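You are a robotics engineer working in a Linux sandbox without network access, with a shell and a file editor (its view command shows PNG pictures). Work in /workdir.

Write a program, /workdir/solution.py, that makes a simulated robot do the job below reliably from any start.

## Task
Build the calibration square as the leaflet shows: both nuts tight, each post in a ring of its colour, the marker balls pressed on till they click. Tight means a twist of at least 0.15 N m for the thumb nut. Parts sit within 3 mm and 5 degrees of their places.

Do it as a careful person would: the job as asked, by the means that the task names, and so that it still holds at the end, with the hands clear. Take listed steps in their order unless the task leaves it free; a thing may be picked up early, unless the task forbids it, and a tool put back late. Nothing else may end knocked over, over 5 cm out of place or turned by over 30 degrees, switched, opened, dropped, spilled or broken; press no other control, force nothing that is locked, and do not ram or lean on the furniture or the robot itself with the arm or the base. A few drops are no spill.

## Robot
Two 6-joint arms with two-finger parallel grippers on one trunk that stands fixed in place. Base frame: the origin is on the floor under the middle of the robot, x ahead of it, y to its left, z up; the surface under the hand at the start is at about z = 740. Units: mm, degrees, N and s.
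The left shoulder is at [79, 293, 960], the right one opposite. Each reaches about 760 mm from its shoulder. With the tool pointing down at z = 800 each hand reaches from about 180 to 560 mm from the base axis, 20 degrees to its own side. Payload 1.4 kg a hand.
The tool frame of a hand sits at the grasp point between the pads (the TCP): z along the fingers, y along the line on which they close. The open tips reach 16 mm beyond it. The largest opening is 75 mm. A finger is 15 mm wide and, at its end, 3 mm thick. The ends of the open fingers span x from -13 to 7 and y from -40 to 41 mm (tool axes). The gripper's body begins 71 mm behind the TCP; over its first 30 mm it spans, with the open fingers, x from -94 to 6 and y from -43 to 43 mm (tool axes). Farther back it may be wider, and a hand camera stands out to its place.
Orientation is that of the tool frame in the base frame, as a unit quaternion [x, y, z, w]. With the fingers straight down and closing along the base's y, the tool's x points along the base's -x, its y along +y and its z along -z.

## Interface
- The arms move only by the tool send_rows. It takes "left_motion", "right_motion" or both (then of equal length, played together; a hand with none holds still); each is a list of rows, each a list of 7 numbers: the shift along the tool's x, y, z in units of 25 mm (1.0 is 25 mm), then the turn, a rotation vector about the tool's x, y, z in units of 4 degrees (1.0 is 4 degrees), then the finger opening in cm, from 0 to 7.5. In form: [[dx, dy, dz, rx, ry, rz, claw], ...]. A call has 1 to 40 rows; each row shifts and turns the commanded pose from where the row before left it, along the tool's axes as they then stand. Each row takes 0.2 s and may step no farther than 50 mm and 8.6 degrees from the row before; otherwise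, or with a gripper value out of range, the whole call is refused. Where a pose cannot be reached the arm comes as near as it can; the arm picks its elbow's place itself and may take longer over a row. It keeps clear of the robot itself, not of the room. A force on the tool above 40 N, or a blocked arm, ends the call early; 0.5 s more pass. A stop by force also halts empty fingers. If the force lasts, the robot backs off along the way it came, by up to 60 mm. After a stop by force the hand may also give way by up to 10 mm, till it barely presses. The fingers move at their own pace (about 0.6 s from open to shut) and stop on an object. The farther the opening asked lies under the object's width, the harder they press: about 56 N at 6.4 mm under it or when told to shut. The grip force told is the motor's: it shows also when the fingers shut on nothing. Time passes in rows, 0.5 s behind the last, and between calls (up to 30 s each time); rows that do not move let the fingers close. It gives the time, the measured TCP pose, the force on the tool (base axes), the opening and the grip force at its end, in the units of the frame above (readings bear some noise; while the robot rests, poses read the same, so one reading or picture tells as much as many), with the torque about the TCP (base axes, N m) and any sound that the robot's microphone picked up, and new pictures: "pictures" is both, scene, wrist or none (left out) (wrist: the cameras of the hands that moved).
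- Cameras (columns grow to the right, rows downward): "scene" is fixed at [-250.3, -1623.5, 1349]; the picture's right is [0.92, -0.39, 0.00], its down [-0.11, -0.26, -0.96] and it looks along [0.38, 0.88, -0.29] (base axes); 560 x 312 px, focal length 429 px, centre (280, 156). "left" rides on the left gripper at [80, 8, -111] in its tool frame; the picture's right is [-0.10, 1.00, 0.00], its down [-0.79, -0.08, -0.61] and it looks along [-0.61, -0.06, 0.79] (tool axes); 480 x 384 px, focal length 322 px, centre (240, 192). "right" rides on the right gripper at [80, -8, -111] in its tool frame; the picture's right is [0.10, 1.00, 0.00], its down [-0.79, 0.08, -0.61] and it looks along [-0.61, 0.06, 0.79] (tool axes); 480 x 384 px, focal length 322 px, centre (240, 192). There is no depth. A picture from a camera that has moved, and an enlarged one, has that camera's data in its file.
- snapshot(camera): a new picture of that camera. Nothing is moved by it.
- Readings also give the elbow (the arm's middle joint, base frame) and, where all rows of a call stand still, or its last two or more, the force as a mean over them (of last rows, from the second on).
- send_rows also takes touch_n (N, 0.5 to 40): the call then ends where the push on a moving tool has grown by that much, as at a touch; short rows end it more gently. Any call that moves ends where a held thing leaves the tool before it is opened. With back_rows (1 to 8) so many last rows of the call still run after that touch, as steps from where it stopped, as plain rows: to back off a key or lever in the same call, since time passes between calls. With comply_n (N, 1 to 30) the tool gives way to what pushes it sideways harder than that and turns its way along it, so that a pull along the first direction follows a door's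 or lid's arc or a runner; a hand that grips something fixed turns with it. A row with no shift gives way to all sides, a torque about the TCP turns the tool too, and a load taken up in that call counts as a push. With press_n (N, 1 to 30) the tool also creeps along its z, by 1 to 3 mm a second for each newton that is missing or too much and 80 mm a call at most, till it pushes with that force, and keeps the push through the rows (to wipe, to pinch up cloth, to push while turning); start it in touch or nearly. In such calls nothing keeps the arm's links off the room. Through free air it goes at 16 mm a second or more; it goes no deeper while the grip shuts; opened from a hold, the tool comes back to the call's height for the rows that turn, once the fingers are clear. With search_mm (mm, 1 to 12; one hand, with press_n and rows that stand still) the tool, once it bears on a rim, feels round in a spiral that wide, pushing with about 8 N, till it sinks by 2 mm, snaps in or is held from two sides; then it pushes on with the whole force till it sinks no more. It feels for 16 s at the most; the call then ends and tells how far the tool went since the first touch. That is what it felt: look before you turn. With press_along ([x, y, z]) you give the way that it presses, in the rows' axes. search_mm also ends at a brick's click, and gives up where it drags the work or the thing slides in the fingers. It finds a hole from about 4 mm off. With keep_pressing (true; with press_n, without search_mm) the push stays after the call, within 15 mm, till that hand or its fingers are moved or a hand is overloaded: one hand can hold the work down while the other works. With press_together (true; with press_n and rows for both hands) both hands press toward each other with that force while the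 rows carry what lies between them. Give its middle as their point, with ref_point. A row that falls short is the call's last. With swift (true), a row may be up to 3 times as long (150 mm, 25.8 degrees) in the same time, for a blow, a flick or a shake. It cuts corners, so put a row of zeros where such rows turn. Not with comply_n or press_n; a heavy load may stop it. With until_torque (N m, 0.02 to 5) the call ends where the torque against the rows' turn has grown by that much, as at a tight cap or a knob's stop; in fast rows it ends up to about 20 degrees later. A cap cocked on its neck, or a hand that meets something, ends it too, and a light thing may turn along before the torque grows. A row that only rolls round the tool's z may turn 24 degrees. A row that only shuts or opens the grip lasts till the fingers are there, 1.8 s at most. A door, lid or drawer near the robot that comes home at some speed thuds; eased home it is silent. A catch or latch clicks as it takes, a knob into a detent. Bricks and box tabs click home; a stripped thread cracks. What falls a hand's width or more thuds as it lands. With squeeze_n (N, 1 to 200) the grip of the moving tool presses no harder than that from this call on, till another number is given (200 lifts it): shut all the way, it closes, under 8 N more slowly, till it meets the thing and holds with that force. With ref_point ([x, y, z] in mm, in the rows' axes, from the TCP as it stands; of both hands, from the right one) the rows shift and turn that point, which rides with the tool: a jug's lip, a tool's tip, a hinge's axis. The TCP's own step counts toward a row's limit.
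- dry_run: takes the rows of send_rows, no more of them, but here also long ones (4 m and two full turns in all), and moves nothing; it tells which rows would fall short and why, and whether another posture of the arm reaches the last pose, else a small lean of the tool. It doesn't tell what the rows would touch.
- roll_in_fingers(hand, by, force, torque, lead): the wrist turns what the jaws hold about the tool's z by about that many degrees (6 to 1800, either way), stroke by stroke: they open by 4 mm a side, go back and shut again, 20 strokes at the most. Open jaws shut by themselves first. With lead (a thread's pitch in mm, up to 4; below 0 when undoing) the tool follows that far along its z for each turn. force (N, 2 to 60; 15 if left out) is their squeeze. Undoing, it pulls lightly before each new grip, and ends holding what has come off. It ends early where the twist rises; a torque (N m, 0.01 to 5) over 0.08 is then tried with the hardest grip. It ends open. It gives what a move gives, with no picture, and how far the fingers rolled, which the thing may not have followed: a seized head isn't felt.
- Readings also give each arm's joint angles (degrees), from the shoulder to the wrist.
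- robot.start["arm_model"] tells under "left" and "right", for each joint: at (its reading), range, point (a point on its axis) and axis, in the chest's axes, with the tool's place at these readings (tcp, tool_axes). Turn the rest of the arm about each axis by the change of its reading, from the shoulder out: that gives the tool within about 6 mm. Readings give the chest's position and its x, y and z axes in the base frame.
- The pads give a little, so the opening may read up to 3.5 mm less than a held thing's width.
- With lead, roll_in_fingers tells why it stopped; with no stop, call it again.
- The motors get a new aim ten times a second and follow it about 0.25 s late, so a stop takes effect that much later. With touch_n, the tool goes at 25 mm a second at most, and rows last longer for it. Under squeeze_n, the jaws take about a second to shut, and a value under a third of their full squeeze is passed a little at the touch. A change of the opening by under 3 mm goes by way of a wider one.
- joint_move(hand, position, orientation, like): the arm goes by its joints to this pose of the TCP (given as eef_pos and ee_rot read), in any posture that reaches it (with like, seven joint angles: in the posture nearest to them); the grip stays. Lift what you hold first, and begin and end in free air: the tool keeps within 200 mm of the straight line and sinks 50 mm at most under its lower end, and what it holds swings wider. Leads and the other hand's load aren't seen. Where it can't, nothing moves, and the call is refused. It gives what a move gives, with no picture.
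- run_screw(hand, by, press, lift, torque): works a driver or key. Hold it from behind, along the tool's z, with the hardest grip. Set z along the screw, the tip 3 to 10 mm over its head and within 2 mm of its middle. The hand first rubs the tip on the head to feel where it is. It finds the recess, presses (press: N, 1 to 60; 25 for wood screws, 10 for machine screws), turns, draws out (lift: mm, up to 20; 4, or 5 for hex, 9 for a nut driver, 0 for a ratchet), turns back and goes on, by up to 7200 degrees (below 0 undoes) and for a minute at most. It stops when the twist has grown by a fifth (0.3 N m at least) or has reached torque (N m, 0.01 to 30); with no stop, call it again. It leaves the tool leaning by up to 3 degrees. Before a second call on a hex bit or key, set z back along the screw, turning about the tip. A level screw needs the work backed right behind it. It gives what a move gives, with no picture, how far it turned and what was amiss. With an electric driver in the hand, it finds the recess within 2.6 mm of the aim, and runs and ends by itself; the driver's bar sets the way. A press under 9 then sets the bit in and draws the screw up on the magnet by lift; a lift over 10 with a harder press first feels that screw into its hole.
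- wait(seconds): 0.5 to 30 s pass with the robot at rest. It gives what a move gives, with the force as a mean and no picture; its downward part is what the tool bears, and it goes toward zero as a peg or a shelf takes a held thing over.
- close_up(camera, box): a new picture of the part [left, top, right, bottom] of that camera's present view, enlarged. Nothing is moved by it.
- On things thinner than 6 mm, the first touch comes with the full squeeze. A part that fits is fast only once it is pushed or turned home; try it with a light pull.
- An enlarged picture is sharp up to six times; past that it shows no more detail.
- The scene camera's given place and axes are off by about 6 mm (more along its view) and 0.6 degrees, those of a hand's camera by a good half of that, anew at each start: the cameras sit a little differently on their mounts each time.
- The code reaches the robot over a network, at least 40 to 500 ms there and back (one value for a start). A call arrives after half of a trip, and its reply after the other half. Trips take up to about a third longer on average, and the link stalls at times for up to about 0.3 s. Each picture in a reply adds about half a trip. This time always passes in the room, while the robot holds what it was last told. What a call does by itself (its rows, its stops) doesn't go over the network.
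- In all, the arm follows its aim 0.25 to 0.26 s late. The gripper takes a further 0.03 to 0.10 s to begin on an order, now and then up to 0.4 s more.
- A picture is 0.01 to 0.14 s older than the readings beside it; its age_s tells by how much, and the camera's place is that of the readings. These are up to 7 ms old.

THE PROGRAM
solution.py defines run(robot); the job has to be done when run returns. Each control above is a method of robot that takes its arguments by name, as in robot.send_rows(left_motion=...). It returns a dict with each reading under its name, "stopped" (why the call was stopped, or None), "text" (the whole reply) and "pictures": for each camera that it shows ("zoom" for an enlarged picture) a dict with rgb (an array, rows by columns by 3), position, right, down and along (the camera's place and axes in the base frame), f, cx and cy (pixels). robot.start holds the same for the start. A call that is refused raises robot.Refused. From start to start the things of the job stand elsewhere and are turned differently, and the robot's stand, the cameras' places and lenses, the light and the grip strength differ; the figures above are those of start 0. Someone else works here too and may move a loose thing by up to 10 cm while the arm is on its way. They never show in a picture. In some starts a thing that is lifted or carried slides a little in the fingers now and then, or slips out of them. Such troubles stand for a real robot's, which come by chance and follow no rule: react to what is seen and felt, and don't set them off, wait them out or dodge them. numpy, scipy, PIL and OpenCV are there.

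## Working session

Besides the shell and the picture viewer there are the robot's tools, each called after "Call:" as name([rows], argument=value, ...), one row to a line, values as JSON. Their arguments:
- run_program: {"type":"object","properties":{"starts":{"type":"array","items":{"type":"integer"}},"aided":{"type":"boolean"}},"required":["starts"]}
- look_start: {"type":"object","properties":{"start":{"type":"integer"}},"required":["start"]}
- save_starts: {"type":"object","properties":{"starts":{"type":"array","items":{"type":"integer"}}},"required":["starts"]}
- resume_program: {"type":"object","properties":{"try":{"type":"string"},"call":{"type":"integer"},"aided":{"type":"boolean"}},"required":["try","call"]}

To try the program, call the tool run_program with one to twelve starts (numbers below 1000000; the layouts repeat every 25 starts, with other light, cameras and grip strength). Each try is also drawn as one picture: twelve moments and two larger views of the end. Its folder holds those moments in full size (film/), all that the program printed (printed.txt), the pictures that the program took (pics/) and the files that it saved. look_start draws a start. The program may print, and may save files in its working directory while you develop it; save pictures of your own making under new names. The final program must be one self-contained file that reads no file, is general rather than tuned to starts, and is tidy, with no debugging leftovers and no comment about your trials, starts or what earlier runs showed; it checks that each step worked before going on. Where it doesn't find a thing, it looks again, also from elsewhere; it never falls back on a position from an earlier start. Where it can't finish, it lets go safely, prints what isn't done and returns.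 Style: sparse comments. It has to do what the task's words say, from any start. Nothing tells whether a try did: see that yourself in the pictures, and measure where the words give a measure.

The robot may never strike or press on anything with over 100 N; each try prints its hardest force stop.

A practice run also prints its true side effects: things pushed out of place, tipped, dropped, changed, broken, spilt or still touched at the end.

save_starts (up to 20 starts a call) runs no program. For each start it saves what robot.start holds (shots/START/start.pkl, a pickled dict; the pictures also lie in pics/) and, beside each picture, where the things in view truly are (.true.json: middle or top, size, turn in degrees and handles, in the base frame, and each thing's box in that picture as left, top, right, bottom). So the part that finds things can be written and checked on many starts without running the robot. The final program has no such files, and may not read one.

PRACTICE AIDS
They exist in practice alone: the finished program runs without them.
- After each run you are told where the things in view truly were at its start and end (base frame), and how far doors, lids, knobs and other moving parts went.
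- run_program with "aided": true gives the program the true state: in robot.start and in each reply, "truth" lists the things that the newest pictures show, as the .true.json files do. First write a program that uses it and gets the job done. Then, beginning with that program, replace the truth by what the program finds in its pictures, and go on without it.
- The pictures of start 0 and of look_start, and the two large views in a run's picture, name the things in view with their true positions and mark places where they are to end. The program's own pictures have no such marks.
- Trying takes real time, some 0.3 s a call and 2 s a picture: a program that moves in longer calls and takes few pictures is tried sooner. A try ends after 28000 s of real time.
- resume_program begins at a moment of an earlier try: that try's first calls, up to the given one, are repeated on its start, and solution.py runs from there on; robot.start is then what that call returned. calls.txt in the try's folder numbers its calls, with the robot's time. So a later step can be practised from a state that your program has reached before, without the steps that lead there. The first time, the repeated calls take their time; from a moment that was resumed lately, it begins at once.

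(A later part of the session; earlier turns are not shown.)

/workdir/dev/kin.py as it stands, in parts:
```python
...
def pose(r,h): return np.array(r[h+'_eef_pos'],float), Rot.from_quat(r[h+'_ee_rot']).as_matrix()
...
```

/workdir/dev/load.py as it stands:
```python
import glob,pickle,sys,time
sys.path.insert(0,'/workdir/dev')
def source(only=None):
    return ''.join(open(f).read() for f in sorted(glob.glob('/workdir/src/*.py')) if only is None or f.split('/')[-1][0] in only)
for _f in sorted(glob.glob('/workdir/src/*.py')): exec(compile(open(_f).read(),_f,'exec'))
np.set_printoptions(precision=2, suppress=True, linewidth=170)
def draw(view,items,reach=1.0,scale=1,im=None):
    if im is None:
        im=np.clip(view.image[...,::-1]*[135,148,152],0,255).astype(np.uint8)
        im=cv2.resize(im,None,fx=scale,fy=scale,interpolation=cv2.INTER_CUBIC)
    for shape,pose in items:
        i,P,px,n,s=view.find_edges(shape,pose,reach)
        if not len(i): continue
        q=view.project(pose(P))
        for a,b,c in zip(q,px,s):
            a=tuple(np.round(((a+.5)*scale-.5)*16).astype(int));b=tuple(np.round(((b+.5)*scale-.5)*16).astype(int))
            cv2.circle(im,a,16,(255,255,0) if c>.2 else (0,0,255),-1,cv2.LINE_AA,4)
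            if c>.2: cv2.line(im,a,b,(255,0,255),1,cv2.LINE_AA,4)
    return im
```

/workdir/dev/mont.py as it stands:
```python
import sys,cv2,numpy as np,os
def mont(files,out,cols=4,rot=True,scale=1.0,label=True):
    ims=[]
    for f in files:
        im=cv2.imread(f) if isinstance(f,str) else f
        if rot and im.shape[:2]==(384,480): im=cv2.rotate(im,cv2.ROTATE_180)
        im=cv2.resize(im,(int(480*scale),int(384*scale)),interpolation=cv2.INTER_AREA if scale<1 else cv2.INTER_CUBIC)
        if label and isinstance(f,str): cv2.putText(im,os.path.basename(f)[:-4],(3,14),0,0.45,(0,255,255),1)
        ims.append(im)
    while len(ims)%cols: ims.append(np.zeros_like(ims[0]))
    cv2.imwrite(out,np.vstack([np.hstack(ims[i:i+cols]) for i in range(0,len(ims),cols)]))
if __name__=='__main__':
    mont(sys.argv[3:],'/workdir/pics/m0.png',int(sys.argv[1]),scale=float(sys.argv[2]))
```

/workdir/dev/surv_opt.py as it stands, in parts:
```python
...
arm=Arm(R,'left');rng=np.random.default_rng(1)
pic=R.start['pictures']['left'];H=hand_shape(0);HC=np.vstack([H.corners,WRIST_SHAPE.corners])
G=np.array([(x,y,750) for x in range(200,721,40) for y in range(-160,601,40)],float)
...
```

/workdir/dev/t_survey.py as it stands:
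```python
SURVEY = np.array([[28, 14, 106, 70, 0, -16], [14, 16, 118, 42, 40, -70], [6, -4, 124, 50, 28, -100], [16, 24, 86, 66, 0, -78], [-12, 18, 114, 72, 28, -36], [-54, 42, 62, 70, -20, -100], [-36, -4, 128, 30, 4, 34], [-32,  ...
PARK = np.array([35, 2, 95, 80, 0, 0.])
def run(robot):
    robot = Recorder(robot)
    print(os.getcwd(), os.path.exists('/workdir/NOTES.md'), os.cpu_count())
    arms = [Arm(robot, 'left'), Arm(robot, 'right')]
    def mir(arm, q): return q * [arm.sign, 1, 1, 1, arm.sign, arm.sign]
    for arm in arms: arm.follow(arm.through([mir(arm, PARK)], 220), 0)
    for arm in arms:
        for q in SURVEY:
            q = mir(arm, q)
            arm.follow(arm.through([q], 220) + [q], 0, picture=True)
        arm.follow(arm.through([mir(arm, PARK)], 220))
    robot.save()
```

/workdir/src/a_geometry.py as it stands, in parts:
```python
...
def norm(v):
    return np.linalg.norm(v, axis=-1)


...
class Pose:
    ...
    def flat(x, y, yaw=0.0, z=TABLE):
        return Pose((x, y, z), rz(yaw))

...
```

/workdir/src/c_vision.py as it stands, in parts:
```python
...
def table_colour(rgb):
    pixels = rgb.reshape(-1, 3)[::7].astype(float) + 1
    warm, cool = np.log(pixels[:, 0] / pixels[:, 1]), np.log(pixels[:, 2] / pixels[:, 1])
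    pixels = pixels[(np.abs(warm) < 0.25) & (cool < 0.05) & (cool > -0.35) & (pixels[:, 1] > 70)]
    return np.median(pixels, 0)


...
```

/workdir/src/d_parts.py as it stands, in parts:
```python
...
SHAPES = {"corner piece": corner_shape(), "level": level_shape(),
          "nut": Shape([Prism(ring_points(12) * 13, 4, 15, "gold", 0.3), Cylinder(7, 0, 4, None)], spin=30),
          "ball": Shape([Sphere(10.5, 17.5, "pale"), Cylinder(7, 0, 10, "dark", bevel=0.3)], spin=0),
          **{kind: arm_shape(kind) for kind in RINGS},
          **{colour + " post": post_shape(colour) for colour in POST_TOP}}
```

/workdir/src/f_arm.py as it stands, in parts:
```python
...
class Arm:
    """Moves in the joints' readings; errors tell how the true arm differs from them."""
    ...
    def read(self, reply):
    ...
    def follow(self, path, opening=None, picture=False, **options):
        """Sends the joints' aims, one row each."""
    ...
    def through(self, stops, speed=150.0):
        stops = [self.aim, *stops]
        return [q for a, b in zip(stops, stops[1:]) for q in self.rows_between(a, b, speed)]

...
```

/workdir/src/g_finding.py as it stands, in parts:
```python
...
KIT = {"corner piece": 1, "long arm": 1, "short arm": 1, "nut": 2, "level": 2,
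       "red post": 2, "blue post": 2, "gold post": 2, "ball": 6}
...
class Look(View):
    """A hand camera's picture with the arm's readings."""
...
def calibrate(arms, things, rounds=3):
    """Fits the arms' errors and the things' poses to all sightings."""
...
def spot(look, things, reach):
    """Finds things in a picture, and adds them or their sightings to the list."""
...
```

```bash
cd /workdir/dev && cat > replay.py <<'EOF'
from load import *
import json,os
def load_log(run):
    d=f'/workdir/runs/{run}';log=pickle.load(open(d+'/log.pkl','rb'));files={}
    for f in sorted(glob.glob(d+'/pics/*.png'),key=lambda f:int(os.path.basename(f).split('_')[0])): files.setdefault(f.split('_')[-1][:-4],[]).append(f)
    for name,args,r in log:
        for k,p in r['pictures'].items(): p['file']=files[k].pop(0) if files.get(k) else None
    return log
def fill(r):
    r=dict(r);r['pictures']={k:{**p,'rgb':cv2.imread(p['file'])[...,::-1].copy()} for k,p in r['pictures'].items()}
    for p in r['pictures'].values():
        if int(p['rgb'].astype(np.int64).sum())!=p['sum']: print('picture differs',p['file'])
    return r
class Done(BaseException): pass
class Replay:
    class Refused(Exception): pass
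    def __init__(s,run,stop=None): s.log=load_log(run);s.start=fill(s.log[0][2]);s.i=0;s.stop=stop or len(s.log)-1
    def __getattr__(s,name):
        def call(**args):
            if s.i>=s.stop: raise Done()
            s.i+=1;n,a,r=s.log[s.i]
            assert n==name,(s.i,n,name)
            return fill(r)
        return call
NAMES={'spirit level':'level','thumb nut':'nut','marker ball':'ball','tall gold post':'gold post','medium blue post':'blue post','short red post':'red post'}
def truth(st):
    out=[]
    for k in('scene','left','right'):
        for t in json.load(open(f'/workdir/shots/{st%25}/pics/000_{k}.true.json'))['things']:
            k=NAMES.get(t['name'],t['name'])
            if k not in SHAPES: continue
            off={'corner piece':(28,28),'long arm':(143.5,0),'short arm':(116,0)}.get(k,(0,0))
            P=Pose.flat(*t['centre'][:2],t['yaw'],t['foot_top_z'][0])*Pose((-off[0],-off[1],0))
            if not any(a==k and norm(Q.p-P.p)<3 for a,Q in out): out.append((k,P))
    return out
EOF
cat > det1.py <<'EOF'
from replay import *
from mont import mont
exec(open('t_survey.py').read().split('def run')[0])
def get(run):
    robot=Replay(run);arms=[Arm(robot,'left'),Arm(robot,'right')];looks=[]
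    def mir(arm, q): return q * [arm.sign, 1, 1, 1, arm.sign, arm.sign]
    for arm in arms: arm.follow(arm.through([mir(arm, PARK)], 220), 0)
    for arm in arms:
        P=[]
        for q in SURVEY:
            q=mir(arm,q);r=arm.follow(arm.through([q],220)+[q],0,picture=True);P.append((r['pictures'][arm.side],arm.q,arm.slack,arm.width))
        arm.white=np.median([table_colour(p[0]['rgb']) for p in P],0)
        for p,arm.q,arm.slack,arm.width in P: looks.append(Look(arm,p))
        arm.follow(arm.through([mir(arm, PARK)], 220))
    return arms,looks
def report(st,things):
    T=truth(st);pairs=[]
    for t in things:
        c=[(norm(P.p-t.pose.p),P) for k,P in T if k==t.kind];d,P=min(c,key=lambda x:x[0]) if c else (99,None)
        t.true=P if d<30 else None
    good=[t for t in things if t.true is not None and len(t.sightings)>1]
    off=np.median([t.pose.p-t.true.p for t in good],0)
    print(' off',off,'rms',np.sqrt(np.mean([(t.pose.p-t.true.p-off)**2 for t in good],0)))
    for k in KIT:
        print('   ',k,KIT[k],[(len(t.sightings),*(t.pose.p.round().astype(int).tolist() if t.true is None else [])) for t in sorted(things,key=lambda t:-len(t.sightings)) if t.kind==k])
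if __name__=='__main__':
  for st in map(int,sys.argv[1:]):
    arms,looks=get(f'015_start{st}');things=[];t0=time.time()
    for i,look in enumerate(looks):
        spot(look,things,7 if i%12<5 else 5)
        if things: calibrate(arms,things,2)
    print(st,time.time()-t0);report(st,things)
    for a in arms: print(a.errors)
    things=[]
    for look in looks: spot(look,things,3)
    calibrate(arms,things,4)
    print(st,time.time()-t0);report(st,things)
    for a in arms: print(a.errors)
    if len(sys.argv)==2:
        mont([draw(l,[(t.shape,t.pose) for t in things if any(s[0] is l for s in t.sightings)]) for l in looks],'/workdir/pics/m0.png',6,scale=.66)
EOF
export OMP_NUM_THREADS=1; python det1.py 0
```

```text
0 9.472823858261108
 off [3.7  3.11 0.04] rms [1.07 0.69 0.35]
    corner piece 1 [(1,)]
    long arm 1 [(4,)]
    short arm 1 [(4,), (2,)]
    nut 2 [(4,), (4,), (3,), (2,), (1, 408, -671, 740)]
    level 2 [(5,), (3,), (2,)]
    red post 2 [(6,), (4,)]
    blue post 2 [(4,), (3, 524, -284, 748), (1, 528, -323, 738), (1, 479, -415, 738)]
    gold post 2 [(5,), (5,), (1, 352, 297, 741), (1, 527, -428, 735)]
    ball 6 [(6, 338, -132, 740), (5,), (4,), (4,), (4, 558, -509, 740), (3, 338, -132, 740), (3,), (3,), (2,), (1, 234, 391, 739), (1, 627, 78, 739), (1, 458, 307, 740), (1, 534, 276, 741), (1, 435, -575, 739)]
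[ 0.11  0.54 -0.08  0.19 -0.02  5.17  0.    0.42  0.    1.2   0.73 -0.16  1.73 -0.77 -0.63 -0.09 -0.9   0.    0.63 -3.46  1.71  0.08  0.01  0.08 -0.12]
[ 0.13  0.47 -0.11 -1.24 -0.22  1.18  0.    0.59 -0.08  1.02  0.54 -0.05 -1.69  0.77 -0.92  0.11 -0.95  0.    0.43  5.86  0.95 -0.14  0.07 -0.06 -0.15]
0 15.623043775558472
 off [3.17 2.49 0.12] rms [0.61 0.53 0.57]
    corner piece 1 [(1,)]
    long arm 1 [(6,)]
    short arm 1 [(7,)]
    nut 2 [(9,), (6,), (2, 407, -670, 740)]
    level 2 [(8,), (7,)]
    red post 2 [(7,), (6,)]
    blue post 2 [(5,), (4, 523, -285, 748), (1, 527, -321, 739), (1, 477, -414, 739)]
    gold post 2 [(5,), (4,), (1, 524, -420, 738), (1,)]
    ball 6 [(9,), (9, 338, -132, 740), (6,), (4,), (4,), (4, 557, -510, 741), (1, 215, 390, 740), (1, 235, 391, 740), (1, 510, 250, 740), (1, 534, 276, 740), (1, 433, -577, 740), (1, 433, -526, 740)]
[-0.01  0.03  0.15  0.24  0.01  5.18  0.    0.65 -0.07  1.15  0.56 -0.15  2.37 -0.97 -1.95 -0.06 -0.87 -0.    0.52 -3.22  1.96  0.11 -0.01  0.08 -0.11]
[ 0.06  0.34 -0.13 -1.13 -0.22  1.21  0.    0.63 -0.09  1.05  0.52 -0.13 -2.38  0.97 -1.36  0.03 -0.96  0.    0.36  5.83  1.02 -0.16  0.07 -0.06 -0.15]
```

View /workdir/pics/m0.png

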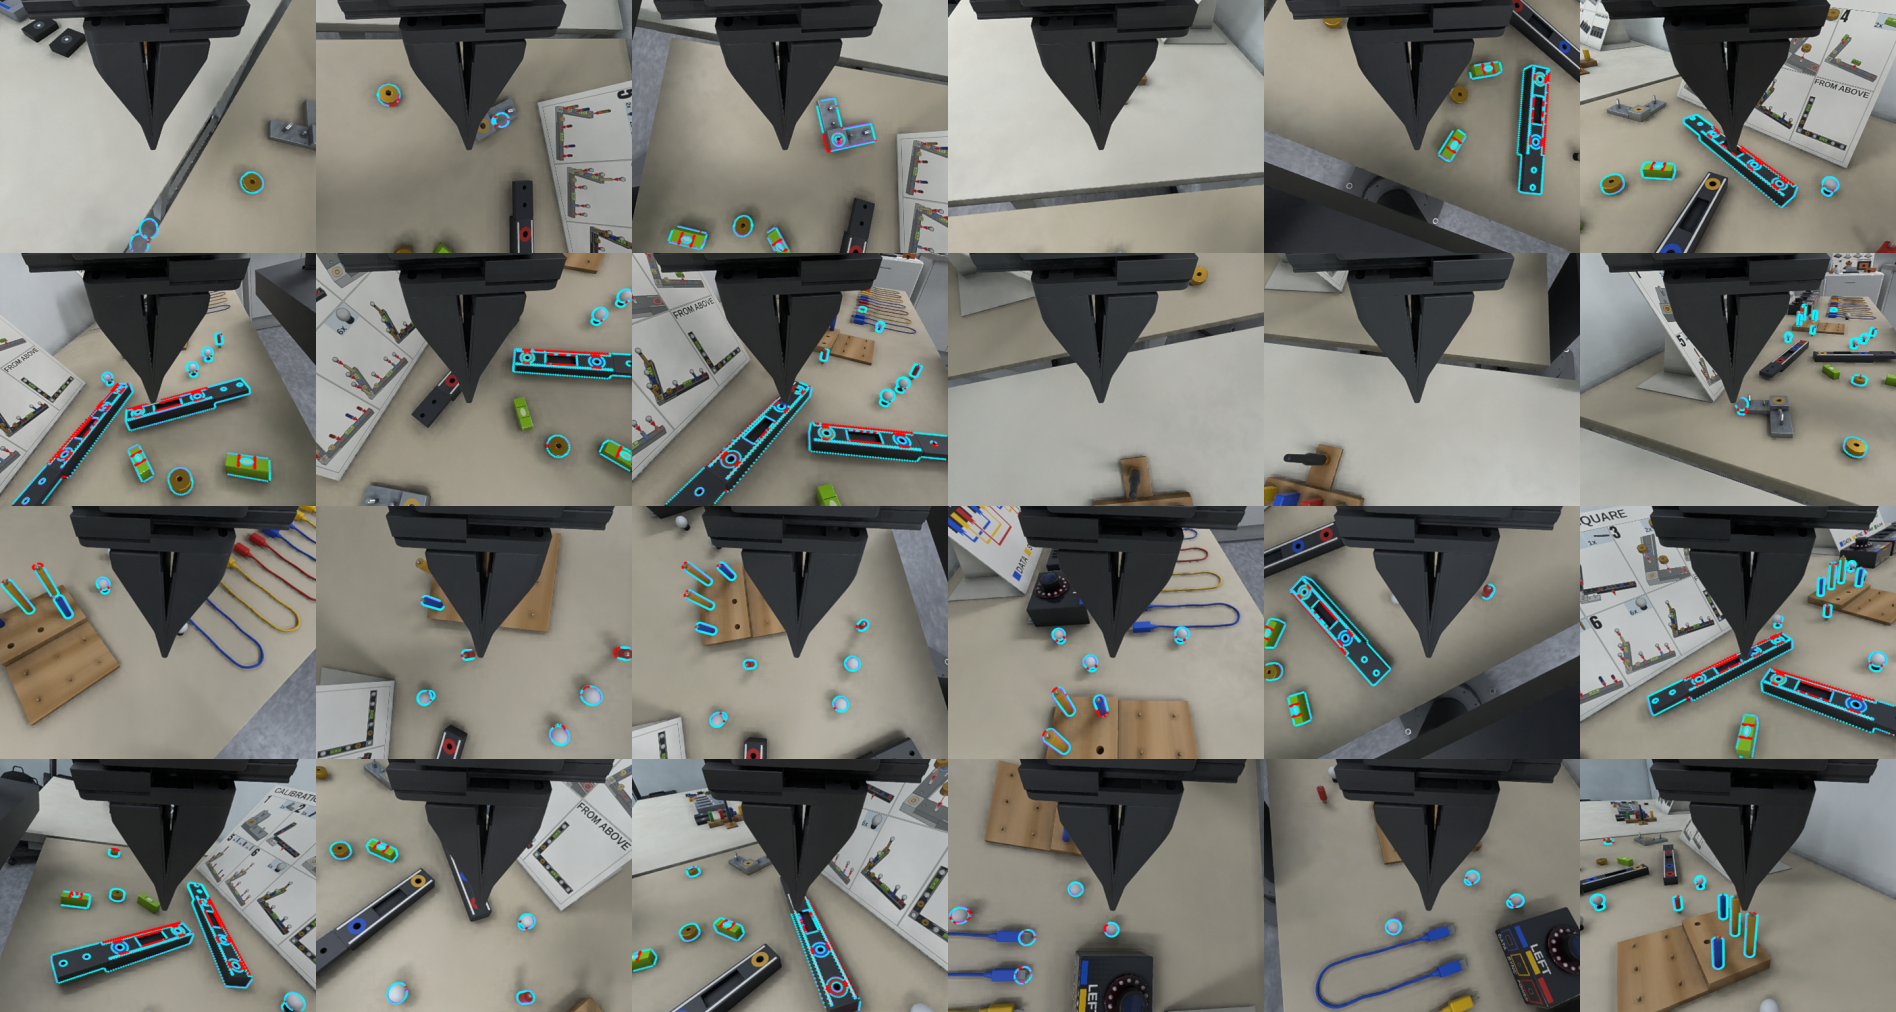

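```bash
cd /workdir && ls && wc -l src/* dev/*.py && cat src/a_geometry.py src/b_shapes.py
```

```text
dev
pics
runs
shots
solution.py
src
start0
  119 src/a_geometry.py
  151 src/b_shapes.py
  163 src/c_vision.py
   49 src/d_parts.py
   54 src/e_kinematics.py
  130 src/f_arm.py
  173 src/g_finding.py
   93 dev/ba0.py
    6 dev/build.py
   18 dev/cal1.py
   72 dev/cal2.py
   16 dev/cal3.py
   32 dev/cal4.py
   58 dev/cal5.py
   27 dev/col0.py
   40 dev/det1.py
   50 dev/dims.py
   44 dev/dims2.py
   34 dev/fk0.py
   24 dev/hand1.py
   32 dev/hand2.py
   14 dev/j1.py
   11 dev/j2.py
   23 dev/j3.py
   40 dev/kin.py
   17 dev/lib0.py
   19 dev/load.py
   13 dev/mont.py
   14 dev/rec.py
   35 dev/replay.py
   49 dev/surv_opt.py
   14 dev/t_survey.py
 1634 total
"""Builds the calibration square: corner piece, arms, thumb nuts, levels, posts and marker balls."""
import functools
import itertools

import cv2
import numpy as np
from scipy import ndimage
from scipy.spatial import ConvexHull
from scipy.spatial.transform import Rotation

TABLE = 740.0
ORIGIN = np.zeros(3)
UP = np.array([0.0, 0.0, 1.0])
DOWN = np.diag([-1.0, 1.0, -1.0])


class Trouble(Exception):
    """A step did not work."""


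class Stopped(Trouble):
    """The robot ended a move early."""


# ---------------------------------------------------------------- geometry

def rx(degrees):
    c, s = np.cos(np.radians(degrees)), np.sin(np.radians(degrees))
    return np.array([[1, 0, 0], [0, c, -s], [0, s, c]])


def ry(degrees):
    c, s = np.cos(np.radians(degrees)), np.sin(np.radians(degrees))
    return np.array([[c, 0, s], [0, 1, 0], [-s, 0, c]])


def rz(degrees):
    c, s = np.cos(np.radians(degrees)), np.sin(np.radians(degrees))
    return np.array([[c, -s, 0], [s, c, 0], [0, 0, 1]])


def rotation(vector):
    return cv2.Rodrigues(np.radians(np.asarray(vector, float)))[0]


def turn_of(R):
    return np.degrees(Rotation.from_matrix(R).as_rotvec())


def norm(v):
    return np.linalg.norm(v, axis=-1)


def unit(v):
    v = np.asarray(v, float)
    return v / np.maximum(norm(v), 1e-9)[..., None]


def wrap(angle, period=360):
    return (angle + period / 2) % period - period / 2


def angle_between(a, b):
    return np.degrees(np.arccos(np.clip(unit(a) @ unit(b), -1, 1)))


def heading(v):
    return np.degrees(np.arctan2(v[1], v[0]))


def swing(a, b):
    """The smallest rotation that takes direction a to direction b."""
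    return rotation(unit(np.cross(a, b) + 1e-12) * angle_between(a, b))


class Pose:
    def __init__(self, p=(0, 0, 0), R=None):
        self.p = np.array(p, float)
        self.R = np.eye(3) if R is None else R

    @staticmethod
    def flat(x, y, yaw=0.0, z=TABLE):
        return Pose((x, y, z), rz(yaw))

    def __mul__(self, other):
        return Pose(self.p + self.R @ other.p, self.R @ other.R)

    def __call__(self, points):
        return np.asarray(points, float) @ self.R.T + self.p

    def local(self, points):
        return (np.asarray(points, float) - self.p) @ self.R

    @property
    def inverse(self):
        return Pose(-self.p @ self.R, self.R.T)

    @property
    def yaw(self):
        return heading(self.R[:, 0])

    @property
    def lean(self):
        return angle_between(self.R[:, 2], UP)

    def shifted(self, by):
        return Pose(self.p + by, self.R)

    def raised(self, by):
        return self.shifted(by * UP)

    def turned(self, R, about):
        return Pose(about + R @ (self.p - about), R @ self.R)

    def nudged(self, step):
        return Pose(self.p + step[:3], rotation(step[3:]) @ self.R)

    def minus(self, other):
        return np.r_[self.p - other.p, turn_of(self.R @ other.R.T)]


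# ---------------------------------------------------------------- shapes

def ring_points(count, phase=0.0):
    a = np.radians(phase) + np.arange(count) * 2 * np.pi / count
    return np.c_[np.cos(a), np.sin(a), np.zeros(count)]


def line_points(a, b, spacing=2.0):
    count = int(np.clip(round(norm(b - a) / spacing), 3, 40))
    return a + ((np.arange(count) + 0.5) / count)[:, None] * (b - a)


class Solid:
    """A convex body. outline(eye) gives points, tangents and outward directions of its contour."""

    def __init__(self, corners, colour):
        self.corners, self.colour = np.asarray(corners, float), colour
        self.planes = np.unique(ConvexHull(self.corners).equations.round(5), axis=0)

    def entry(self, eye, rays, grow=0.0):
        """How far along each ray the body begins (inf: missed)."""
        slope = rays @ self.planes[:, :3].T
        slope[np.abs(slope) < 1e-9] = 1e-9
        t = (grow - self.planes[:, :3] @ eye - self.planes[:, 3]) / slope
        first, last = np.where(slope < 0, t, -np.inf).max(1), np.where(slope > 0, t, np.inf).min(1)
        return np.where((first < last) & (last > 0), first, np.inf)

    def distance(self, points):
        return (points @ self.planes[:, :3].T + self.planes[:, 3]).max(-1)


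class Prism(Solid):
    def __init__(self, polygon, z0, z1, colour, bevel=0.0):
        polygon = np.asarray(polygon, float)[:, :2]
        super().__init__([(x, y, z) for x, y in polygon for z in (z0, z1)], colour)
        side = unit(np.roll(polygon, -1, 0) - polygon) @ [[0, -1, 0], [1, 0, 0]]
        before = np.roll(side, 1, 0)
        core = np.c_[polygon, np.zeros(len(polygon))]
        core -= bevel * (side + before) / (1 + (side * before).sum(1))[:, None]
        low, high = core + (z0 + bevel) * UP, core + (z1 - bevel) * UP
        rows = []
        for i in range(len(core)):
            j = (i + 1) % len(core)
            for a, b, m, n in ((low[i], low[j], side[i], -UP), (high[i], high[j], side[i], UP),
                               (low[i], high[i], side[i], before[i])):
                rows += [(p, unit(b - a), m, n) for p in line_points(a, b)]
        self.edges, self.bevel = np.array(rows).transpose(1, 0, 2), bevel

    def outline(self, eye):
        return contour(eye, *self.edges, self.bevel)


def contour(eye, points, tangents, face, other, bevel):
    ray = eye - points
    keep = (ray * face).sum(1) * (ray * other).sum(1) < 0
    out = unit(np.cross(tangents, ray))
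    out *= np.sign((out * (face + other)).sum(1))[:, None]
    return points + bevel * out, tangents, out, keep


def box(x0, x1, half, z0, z1, colour, bevel=0.0, yaw=0):
    corners = np.array([(x0, -half, 0), (x1, -half, 0), (x1, half, 0), (x0, half, 0)])
    return Prism(corners @ rz(yaw).T, z0, z1, colour, bevel)


class Cylinder(Solid):
    def __init__(self, radius, z0, z1, colour, at=(0, 0), bevel=0.0, sides_only=False):
        self.at, self.radius, self.span, self.bevel = np.array([*at, 0.0]), radius, (z0, z1), bevel
        self.sides_only = sides_only
        super().__init__([self.at + p * radius + z * UP for p in ring_points(16) for z in (z0, z1)], colour)

    def outline(self, eye):
        radial = ring_points(40)
        parts = []
        for z, face in ((self.span[0] + self.bevel, -UP), (self.span[1] - self.bevel, UP)):
            rim = self.at + radial * (self.radius - self.bevel) + z * UP
            parts.append(contour(eye, rim, np.cross(UP, radial), radial, np.tile(face, (40, 1)), self.bevel))
            parts[-1][3][:] &= not self.sides_only
        flat = (eye - self.at) * [1, 1, 0]
        spread = np.degrees(np.arccos(min(self.radius / norm(flat), 1)))
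        for sign in (-1, 1):
            out = rz(sign * spread) @ unit(flat)
            foot = self.at + out * self.radius
            points = line_points(foot + self.span[0] * UP, foot + self.span[1] * UP, 1.2)
            count = len(points)
            parts.append((points, np.tile(UP, (count, 1)), np.tile(out, (count, 1)), np.ones(count, bool)))
        return [np.concatenate(column) for column in zip(*parts)]


class Sphere(Solid):
    def __init__(self, radius, z, colour):
        self.centre, self.radius = z * UP, radius
        shell = [p * np.cos(a) + np.sin(a) * UP for a in np.radians(range(-75, 76, 30)) for p in ring_points(12)]
        super().__init__(self.centre + radius * np.array(shell + [UP, -UP]), colour)

    def outline(self, eye):
        ray = eye - self.centre
        radial = ring_points(64) @ swing(UP, ray).T
        k = self.radius / norm(ray)
        out = radial * np.sqrt(1 - k * k) + k * unit(ray)
        return self.centre + self.radius * out, np.cross(unit(ray), radial), out, np.ones(64, bool)


class Mark:
    """A painted or drilled figure on an upward face."""

    def __init__(self, points, tangents, colour, around):
        self.points, self.tangents, self.colour, self.around = points, tangents, colour, around

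    def outline(self, eye):
        return self.points, self.tangents, np.cross(self.tangents, UP), eye[2] > self.points[:, 2] + 10


def oval(centre, radius, colour, around, minor=None):
    radial, size = ring_points(36 if radius > 5 else 20), np.array([radius, minor or radius, 0])
    return Mark(centre + radial * size, unit(np.cross(UP, radial) * size), colour, around)


def strip(x0, x1, y0, y1, z, colour, around):
    corners = np.array([(x0, y0, z), (x1, y0, z), (x1, y1, z), (x0, y1, z)], float)
    sides = [(line_points(a, b, 1.5), unit(b - a)) for a, b in zip(corners, np.roll(corners, -1, 0))]
    return Mark(np.vstack([p for p, _ in sides]), np.vstack([np.tile(t, (len(p), 1)) for p, t in sides]),
                colour, around)


class Shape:
    def __init__(self, solids, marks=(), spin=360):
        self.solids, self.marks, self.spin = solids, list(marks), spin
        self.corners = np.vstack([s.corners for s in solids])
        self.middle = (self.corners.min(0) + self.corners.max(0)) / 2

    def entry(self, eye, rays, grow=0.0):
        return np.min([s.entry(eye, rays, grow) for s in self.solids], 0)

    def edges(self, eye):
        """Rows of point, tangent, outward direction, colour inside, colour outside and visibility."""
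        rows = []
        for item in [item for item in self.solids + self.marks if item.colour]:
            points, tangents, out, keep = item.outline(eye)
            if isinstance(item, Solid):
                for other in self.solids:
                    if other is not item and other.colour == item.colour:
                        keep = keep & np.isinf(other.entry(eye, points + 0.8 * out - eye, 0.3))
            around = getattr(item, "around", "any")
            rows.append((points, tangents, out, np.full(len(keep), COLOURS.index(item.colour)),
                         np.full(len(keep), COLOURS.index(around)), keep))
        points, tangents, out, inside, outside, keep = [np.concatenate(column) for column in zip(*rows)]
        keep &= self.entry(eye, points - eye, -0.15) > 1 - 1.0 / norm(points - eye)
        return points, tangents, out, inside, outside, keep
```

```bash
cd /workdir && cat src/c_vision.py src/d_parts.py src/e_kinematics.py
```

```text
# ---------------------------------------------------------------- pictures

COLOURS = ["any", "red", "blue", "gold", "green", "pale", "dark", "steel", "table", "hole"]


def ramp(x, low, high):
    return np.clip((x - low) / (high - low), 0, 1)


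def likeness(rgb, colour):
    """How well colours, given relative to the table's, match a class (0 to 1)."""
    r, g, b = (rgb[..., i] + 0.03 for i in range(3))
    warm, cool = np.log(r / g), np.log(b / g)
    if colour == "red":
        return ramp(warm, 0.35, 0.65) * ramp(cool, -0.55, -0.35)
    if colour == "blue":
        return ramp(cool, 0.3, 0.55) * ramp(-warm, 0.05, 0.2)
    if colour == "gold":
        return ramp(-cool, 0.42, 0.62) * ramp(warm, -0.02, 0.06) * ramp(-warm, -0.7, -0.55)
    if colour == "green":
        return ramp(-cool, 0.25, 0.5) * ramp(-warm, 0.05, 0.18)
    grey = ramp(-np.abs(warm), -0.3, -0.18) * ramp(-np.abs(cool - 0.08), -0.4, -0.25)
    if colour == "pale":
        return grey * ramp(g, 0.45, 0.62)
    if colour == "dark":
        return ramp(-rgb.max(-1), -0.62, -0.48) * ramp(-np.abs(warm), -0.55, -0.35) * ramp(-cool, -0.55, -0.4)
    if colour == "hole":
        return ramp(-rgb.max(-1), -0.5, -0.3)
    if colour == "steel":
        return grey * ramp(cool - warm, 0.05, 0.14) * ramp(g, 0.15, 0.25)
    if colour == "table":
        return ramp(-np.abs(warm), -0.07, -0.045) * ramp(-np.abs(cool), -0.085, -0.055) * ramp(g, 0.42, 0.55)
    return np.ones_like(g)


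def table_colour(rgb):
    pixels = rgb.reshape(-1, 3)[::7].astype(float) + 1
    warm, cool = np.log(pixels[:, 0] / pixels[:, 1]), np.log(pixels[:, 2] / pixels[:, 1])
    pixels = pixels[(np.abs(warm) < 0.25) & (cool < 0.05) & (cool > -0.35) & (pixels[:, 1] > 70)]
    return np.median(pixels, 0)


class View:
    """A picture, its camera's pose, and the bodies (shape, pose) that may hide things in it."""

    def __init__(self, picture, camera, white, screens=()):
        self.image = picture["rgb"].astype(np.float32) / np.float32(white)
        self.f, self.centre = picture["f"], np.array([picture["cx"], picture["cy"]]) - 0.5
        self.size = np.array(self.image.shape[1::-1])
        self.camera, self.screens = camera, list(screens)

    def project(self, points):
        d = self.camera.local(points)
        return d[..., :2] / np.maximum(d[..., 2:], 1) * self.f + self.centre

    def rays(self, pixels):
        d = (np.asarray(pixels, float) - self.centre) / self.f
        return np.concatenate([d, np.ones(d.shape[:-1] + (1,))], -1) @ self.camera.R.T

    def on_plane(self, pixels, z):
        rays = self.rays(pixels)
        return self.camera.p + rays * ((z - self.camera.p[2]) / np.minimum(rays[..., 2], -1e-3))[..., None]

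    def inside(self, pixels, margin=2):
        return ((pixels > margin) & (pixels < self.size - 1 - margin)).all(-1)

    def sees(self, points, others=(), grow=1.0):
        seen = self.inside(self.project(points))
        for shape, pose in [*self.screens, *others]:
            eye = pose.local(self.camera.p)
            seen &= shape.entry(eye, pose.local(points) - eye, grow) > 1
        return seen

    def sample(self, pixels):
        grid = pixels.reshape(len(pixels), -1, 2).astype(np.float32)
        values = cv2.remap(self.image, grid, None, cv2.INTER_LINEAR, borderMode=cv2.BORDER_REPLICATE)
        return values.reshape(pixels.shape[:-1] + (3,))

    def find_edges(self, shape, pose, reach, others=()):
        """Seeks the shape's edges within reach (mm). Gives their points, pixels, normals and strengths."""
        points, tangents, out, inner, outer, keep = shape.edges(pose.local(self.camera.p))
        index = np.flatnonzero(keep)
        index = index[self.sees(pose(points[index]), others)]
        world = pose(points[index])
        pixels = self.project(world)
        if not len(index):
            return index, points[index], pixels, pixels, np.zeros(0)
        along = unit(self.project(world + 0.1 * tangents[index] @ pose.R.T) - pixels)
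        normal = along @ [[0, 1], [-1, 0]]
        outward = self.project(world + 0.1 * out[index] @ pose.R.T) - pixels
        normal *= np.sign((normal * outward).sum(1))[:, None]
        span = max(reach * self.f / np.median(self.camera.local(world)[:, 2]), 2.5)
        step = max(0.75, span / 30)
        half = int(span / step) + 4
        offsets = np.arange(-half, half + 1) * step
        line = pixels[:, None] + offsets[:, None] * normal[:, None]
        profile = np.mean([self.sample(line + k * along[:, None]) for k in (-1, 0, 1)], 0)
        slope = norm(profile[:, 4:-2] - profile[:, 2:-4])
        before, after = profile[:, :-6], profile[:, 6:]
        score = slope / (slope + 0.12) * self.inside(line[:, 3:-3], 1)
        for a, b in set(zip(inner[index], outer[index])):
            rows = (inner[index] == a) & (outer[index] == b)
            match = np.maximum(likeness(before[rows], COLOURS[a]), likeness(profile[rows, 1:-5], COLOURS[a]))
            if b:
                match *= np.maximum(likeness(after[rows], COLOURS[b]), likeness(profile[rows, 5:-1], COLOURS[b]))
            if COLOURS[a] in ("dark", "hole"):
                match *= after[rows].max(-1) > before[rows].max(-1)
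            elif COLOURS[a] != "pale":
                match *= 1 - 0.9 * likeness(after[rows], COLOURS[a])
            score[rows] *= match
        score[:, 1:-1] *= (slope[:, 1:-1] >= slope[:, :-2]) & (slope[:, 1:-1] > slope[:, 2:])
        best = 1 + np.argmax((score / (1 + (offsets[3:-3] / span) ** 2))[:, 1:-1], 1)
        rows = np.arange(len(best))
        a, b, c = slope[rows, best - 1], slope[rows, best], slope[rows, best + 1]
        shift = offsets[best + 3] + step * np.clip((a - c) / np.minimum(2 * (a - 2 * b + c), -1e-6), -1, 1)
        return index, points[index], pixels + shift[:, None] * normal, normal, ramp(score[rows, best], 0.1, 0.55)


class Fit:
    """A shape's pose fitted to its edges in some views.

    spread: prior deviations, mm and degrees, of a shift along and a turn about the axes of frame.
    """

    def __init__(self, views, shape, pose, spread, reach=6.0, others=(), frame=np.eye(3), prior=None):
        centre = Pose(shape.middle)
        prior, at = (prior or pose) * centre, pose * centre
        both = np.kron(np.eye(2), frame)
        stiffness = both @ np.diag(1 / np.square(np.array(spread, float))) @ both.T
        self.support, self.count, self.information = 0.0, 0, np.zeros((6, 6))
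        for reach in [r for r in (reach, reach * 0.6, reach * 0.35) if r > 1.2] + [1.2, 0.6]:
            found = [(view, *view.find_edges(shape, at * centre.inverse, reach, others)[1:]) for view in views]
            found = [f for f in found if len(f[1])]
            if not found:
                break
            for scale in (0.5, 0.3, 0.2, 0.12):
                self.information, pull, good = np.zeros((6, 6)), np.zeros(6), []
                for view, points, pixels, normal, strength in found:
                    world = at(points - shape.middle)
                    depth = np.maximum(view.camera.local(world)[:, 2], 10)
                    seen = view.project(world)
                    miss = ((pixels - seen) * normal).sum(1)
                    slant = -((seen - view.centre) * normal).sum(1) / view.f
                    push = np.c_[normal, slant] @ view.camera.R.T * (view.f / depth)[:, None]
                    J = np.c_[push, np.radians(np.cross(world - at.p, push))]
                    per_mm = view.f / depth
                    width = np.maximum(scale * reach * per_mm, 0.5)
                    weight = strength / (1 + (miss / width) ** 2) ** (2 if scale < 0.25 else 1)
                    weight /= np.maximum(0.7 * width, np.hypot(0.8, 0.15 * per_mm)) ** 2
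                    J_weighted = J * weight[:, None]
                    # Blur makes a thing look a little larger or smaller, so its size counts for less.
                    swell = J_weighted.sum(0) / (weight.sum() + 8)
                    self.information += J.T @ J_weighted - np.outer(swell, J_weighted.sum(0))
                    pull += J_weighted.T @ miss - swell * (weight @ miss)
                    good.append((strength > 0.2) & (np.abs(miss) < np.maximum(0.4 * per_mm, 1.0)))
                at = at.nudged(np.linalg.solve(self.information + stiffness, pull - stiffness @ at.minus(prior)))
                self.support, self.count = np.concatenate(good).mean(), int(np.concatenate(good).sum())
        self.pose = at * centre.inverse
        self.shown = len(np.concatenate(good)) / sum(shape.edges(self.pose.local(view.camera.p))[5].sum()
                                                     for view in views) if self.count else 0.0
        self.spread = np.sqrt(np.diag(np.linalg.inv(self.information + stiffness)))


# ---------------------------------------------------------------- the kit

DECK = 20.0
DOWEL, STUD, STUD_TOP, SPIGOT, PIN = 26.0, 52.0, 32.0, 10.0, 7.0
RINGS = {"long arm": [(95, "red"), (200, "blue"), (250, "red")], "short arm": [(95, "blue"), (195, "gold")]}
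POCKET = {"long arm": 147.5, "short arm": 145.0}
LENGTH = {"long arm": 270.0, "short arm": 215.0}
POST_TOP = {"red": 32.0, "blue": 50.0, "gold": 72.0}


def ring_marks(x, colour, ground):
    return [oval((x, 0, DECK), 10.55, colour, ground), oval((x, 0, DECK), 5.0, "hole", colour)]


def corner_shape():
    solids = [box(-16, 16, 16, 0, DECK, "steel", 0.7)]
    for yaw in (0, 90):
        solids.append(box(16, 72, 16, 0, 10, "steel", 0.7, yaw))
        solids += [Cylinder(3, 10, top, None, rz(yaw)[:2, 0] * x) for x, top in ((DOWEL, 18), (STUD, STUD_TOP))]
    return Shape(solids, ring_marks(0, "gold", "steel"))


def arm_shape(kind):
    end, pocket = LENGTH[kind], POCKET[kind]
    marks = [mark for x, colour in RINGS[kind] for mark in ring_marks(x, colour, "dark")]
    marks += [strip(76, end - 4, y - 1.25, y + 1.25, DECK, "pale", "dark") for y in (-12.5, 12.5)]
    marks += [oval((x, 0, DECK), 3.55, "hole", "dark") for x in (DOWEL, STUD)]
    marks.append(strip(pocket - 22.7, pocket + 22.7, -8.7, 8.7, DECK, "hole", "dark"))
    return Shape([box(17, 73, 16, 10, DECK, "dark", 0.7), box(73, end, 16, 0, DECK, "dark", 0.7)], marks)


def level_shape():
    marks = [strip(x - 0.4, x + 0.4, -6.8, 6.8, 18, "dark", "green") for x in (-8, 8)]
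    return Shape([box(-22, 22, 8, 0, 18, "green", 1.3)], marks + [oval((0, 0, 18), 5.85, "pale", "green", 3.45)], 180)


def post_shape(colour):
    top = POST_TOP[colour]
    return Shape([Cylinder(6.5, SPIGOT, top, colour, bevel=0.3), Cylinder(4, 0, SPIGOT, None),
                  Cylinder(2.5, top, top + PIN, None)], spin=0)


SHAPES = {"corner piece": corner_shape(), "level": level_shape(),
          "nut": Shape([Prism(ring_points(12) * 13, 4, 15, "gold", 0.3), Cylinder(7, 0, 4, None)], spin=30),
          "ball": Shape([Sphere(10.5, 17.5, "pale"), Cylinder(7, 0, 10, "dark", bevel=0.3)], spin=0),
          **{kind: arm_shape(kind) for kind in RINGS},
          **{colour + " post": post_shape(colour) for colour in POST_TOP}}


# ---------------------------------------------------------------- kinematics

UPPER_ARM, FOREARM, WRIST, TOOL = 264.0, np.array([-60.0, 0, 245]), 74.0, np.array([44.0, 0, 166.3])
LOWEST = np.array([-140.0, -85, 5, -85, -85, -115])
HIGHEST = np.array([140.0, 115, 172, 85, 85, 115])
TURNS = np.array([[1, 0, 0], [0, 1, 0], [0, 1, 0], [0, 1, 0], [0, 0, 1], [-1, 0, 0]])


def forward(base, q):
    """The tool's pose, and a direction and a point of each joint's axis."""
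    turret = rz(q[0])
    shoulder = base + 20 * turret[:, 0]
    elbow = shoulder + UPPER_ARM * (turret @ ry(q[1]))[:, 2]
    knuckle = elbow + turret @ ry(q[1] + q[2]) @ FOREARM
    link = turret @ ry(q[1] + q[2] + q[3])
    wrist = knuckle + WRIST * link[:, 2]
    R = link @ rx(q[4]) @ rz(q[5])
    axes = np.array([UP, turret[:, 1], turret[:, 1], turret[:, 1], link[:, 0], R[:, 2]])
    return Pose(wrist + R @ TOOL, R), axes, np.array([base, shoulder, elbow, knuckle, wrist, wrist])


def jacobian(base, q, point=None):
    """Shift of a point that rides with the tool (mm) and turn of the tool, per degree of each joint."""
    tool, axes, origins = forward(base, q)
    return np.vstack([np.radians(np.cross(axes, (tool.p if point is None else point) - origins)).T, axes.T])


def inverse(base, tool):
    wrist = tool.p - tool.R @ TOOL - base
    yaw = heading(wrist)
    M = rz(-yaw) @ tool.R
    pitch = np.arctan2(M[0, 2], M[2, 2]) % (2 * np.pi)
    x, z = np.hypot(*wrist[:2]) - 20 - WRIST * np.sin(pitch), wrist[2] - WRIST * np.cos(pitch)
    length = np.hypot(FOREARM[0], FOREARM[2])
    cosine = (x * x + z * z - UPPER_ARM ** 2 - length ** 2) / (2 * UPPER_ARM * length)
    if abs(cosine) > 0.985:
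        return None
    bend = np.arccos(cosine)
    lift = np.arctan2(x, z) - np.arctan2(length * np.sin(bend), UPPER_ARM + length * np.cos(bend))
    bend += np.arctan2(-FOREARM[0], FOREARM[2])
    return np.r_[yaw, np.degrees([lift, bend, pitch - lift - bend, -np.arcsin(M[1, 2]), np.arctan2(M[1, 0], M[1, 1])])]


def gravity_levers(q):
    """Rough torques of the arm's own weight at its joints, each about 1 at its largest."""
    lift, bend, pitch, lean, roll = np.radians([q[1], q[1] + q[2], q[1] + q[2] + q[3], q[4], q[5]])
    upper, fore = UPPER_ARM * np.sin(lift), FOREARM[0] * np.cos(bend) + FOREARM[2] * np.sin(bend)
    x, y, z = 19 * np.cos(roll), 19 * np.sin(roll), 71.3
    hand = x * np.cos(pitch) + (WRIST + y * np.sin(lean) + z * np.cos(lean)) * np.sin(pitch)
    sideways = (z * np.sin(lean) - y * np.cos(lean)) * np.cos(pitch)
    spin = -y * np.sin(pitch) - x * np.sin(lean) * np.cos(pitch)
    return np.array([0, (2 * upper + fore + hand) / 700, (fore + hand) / 350, hand / 150, sideways / 75, spin / 20])
```

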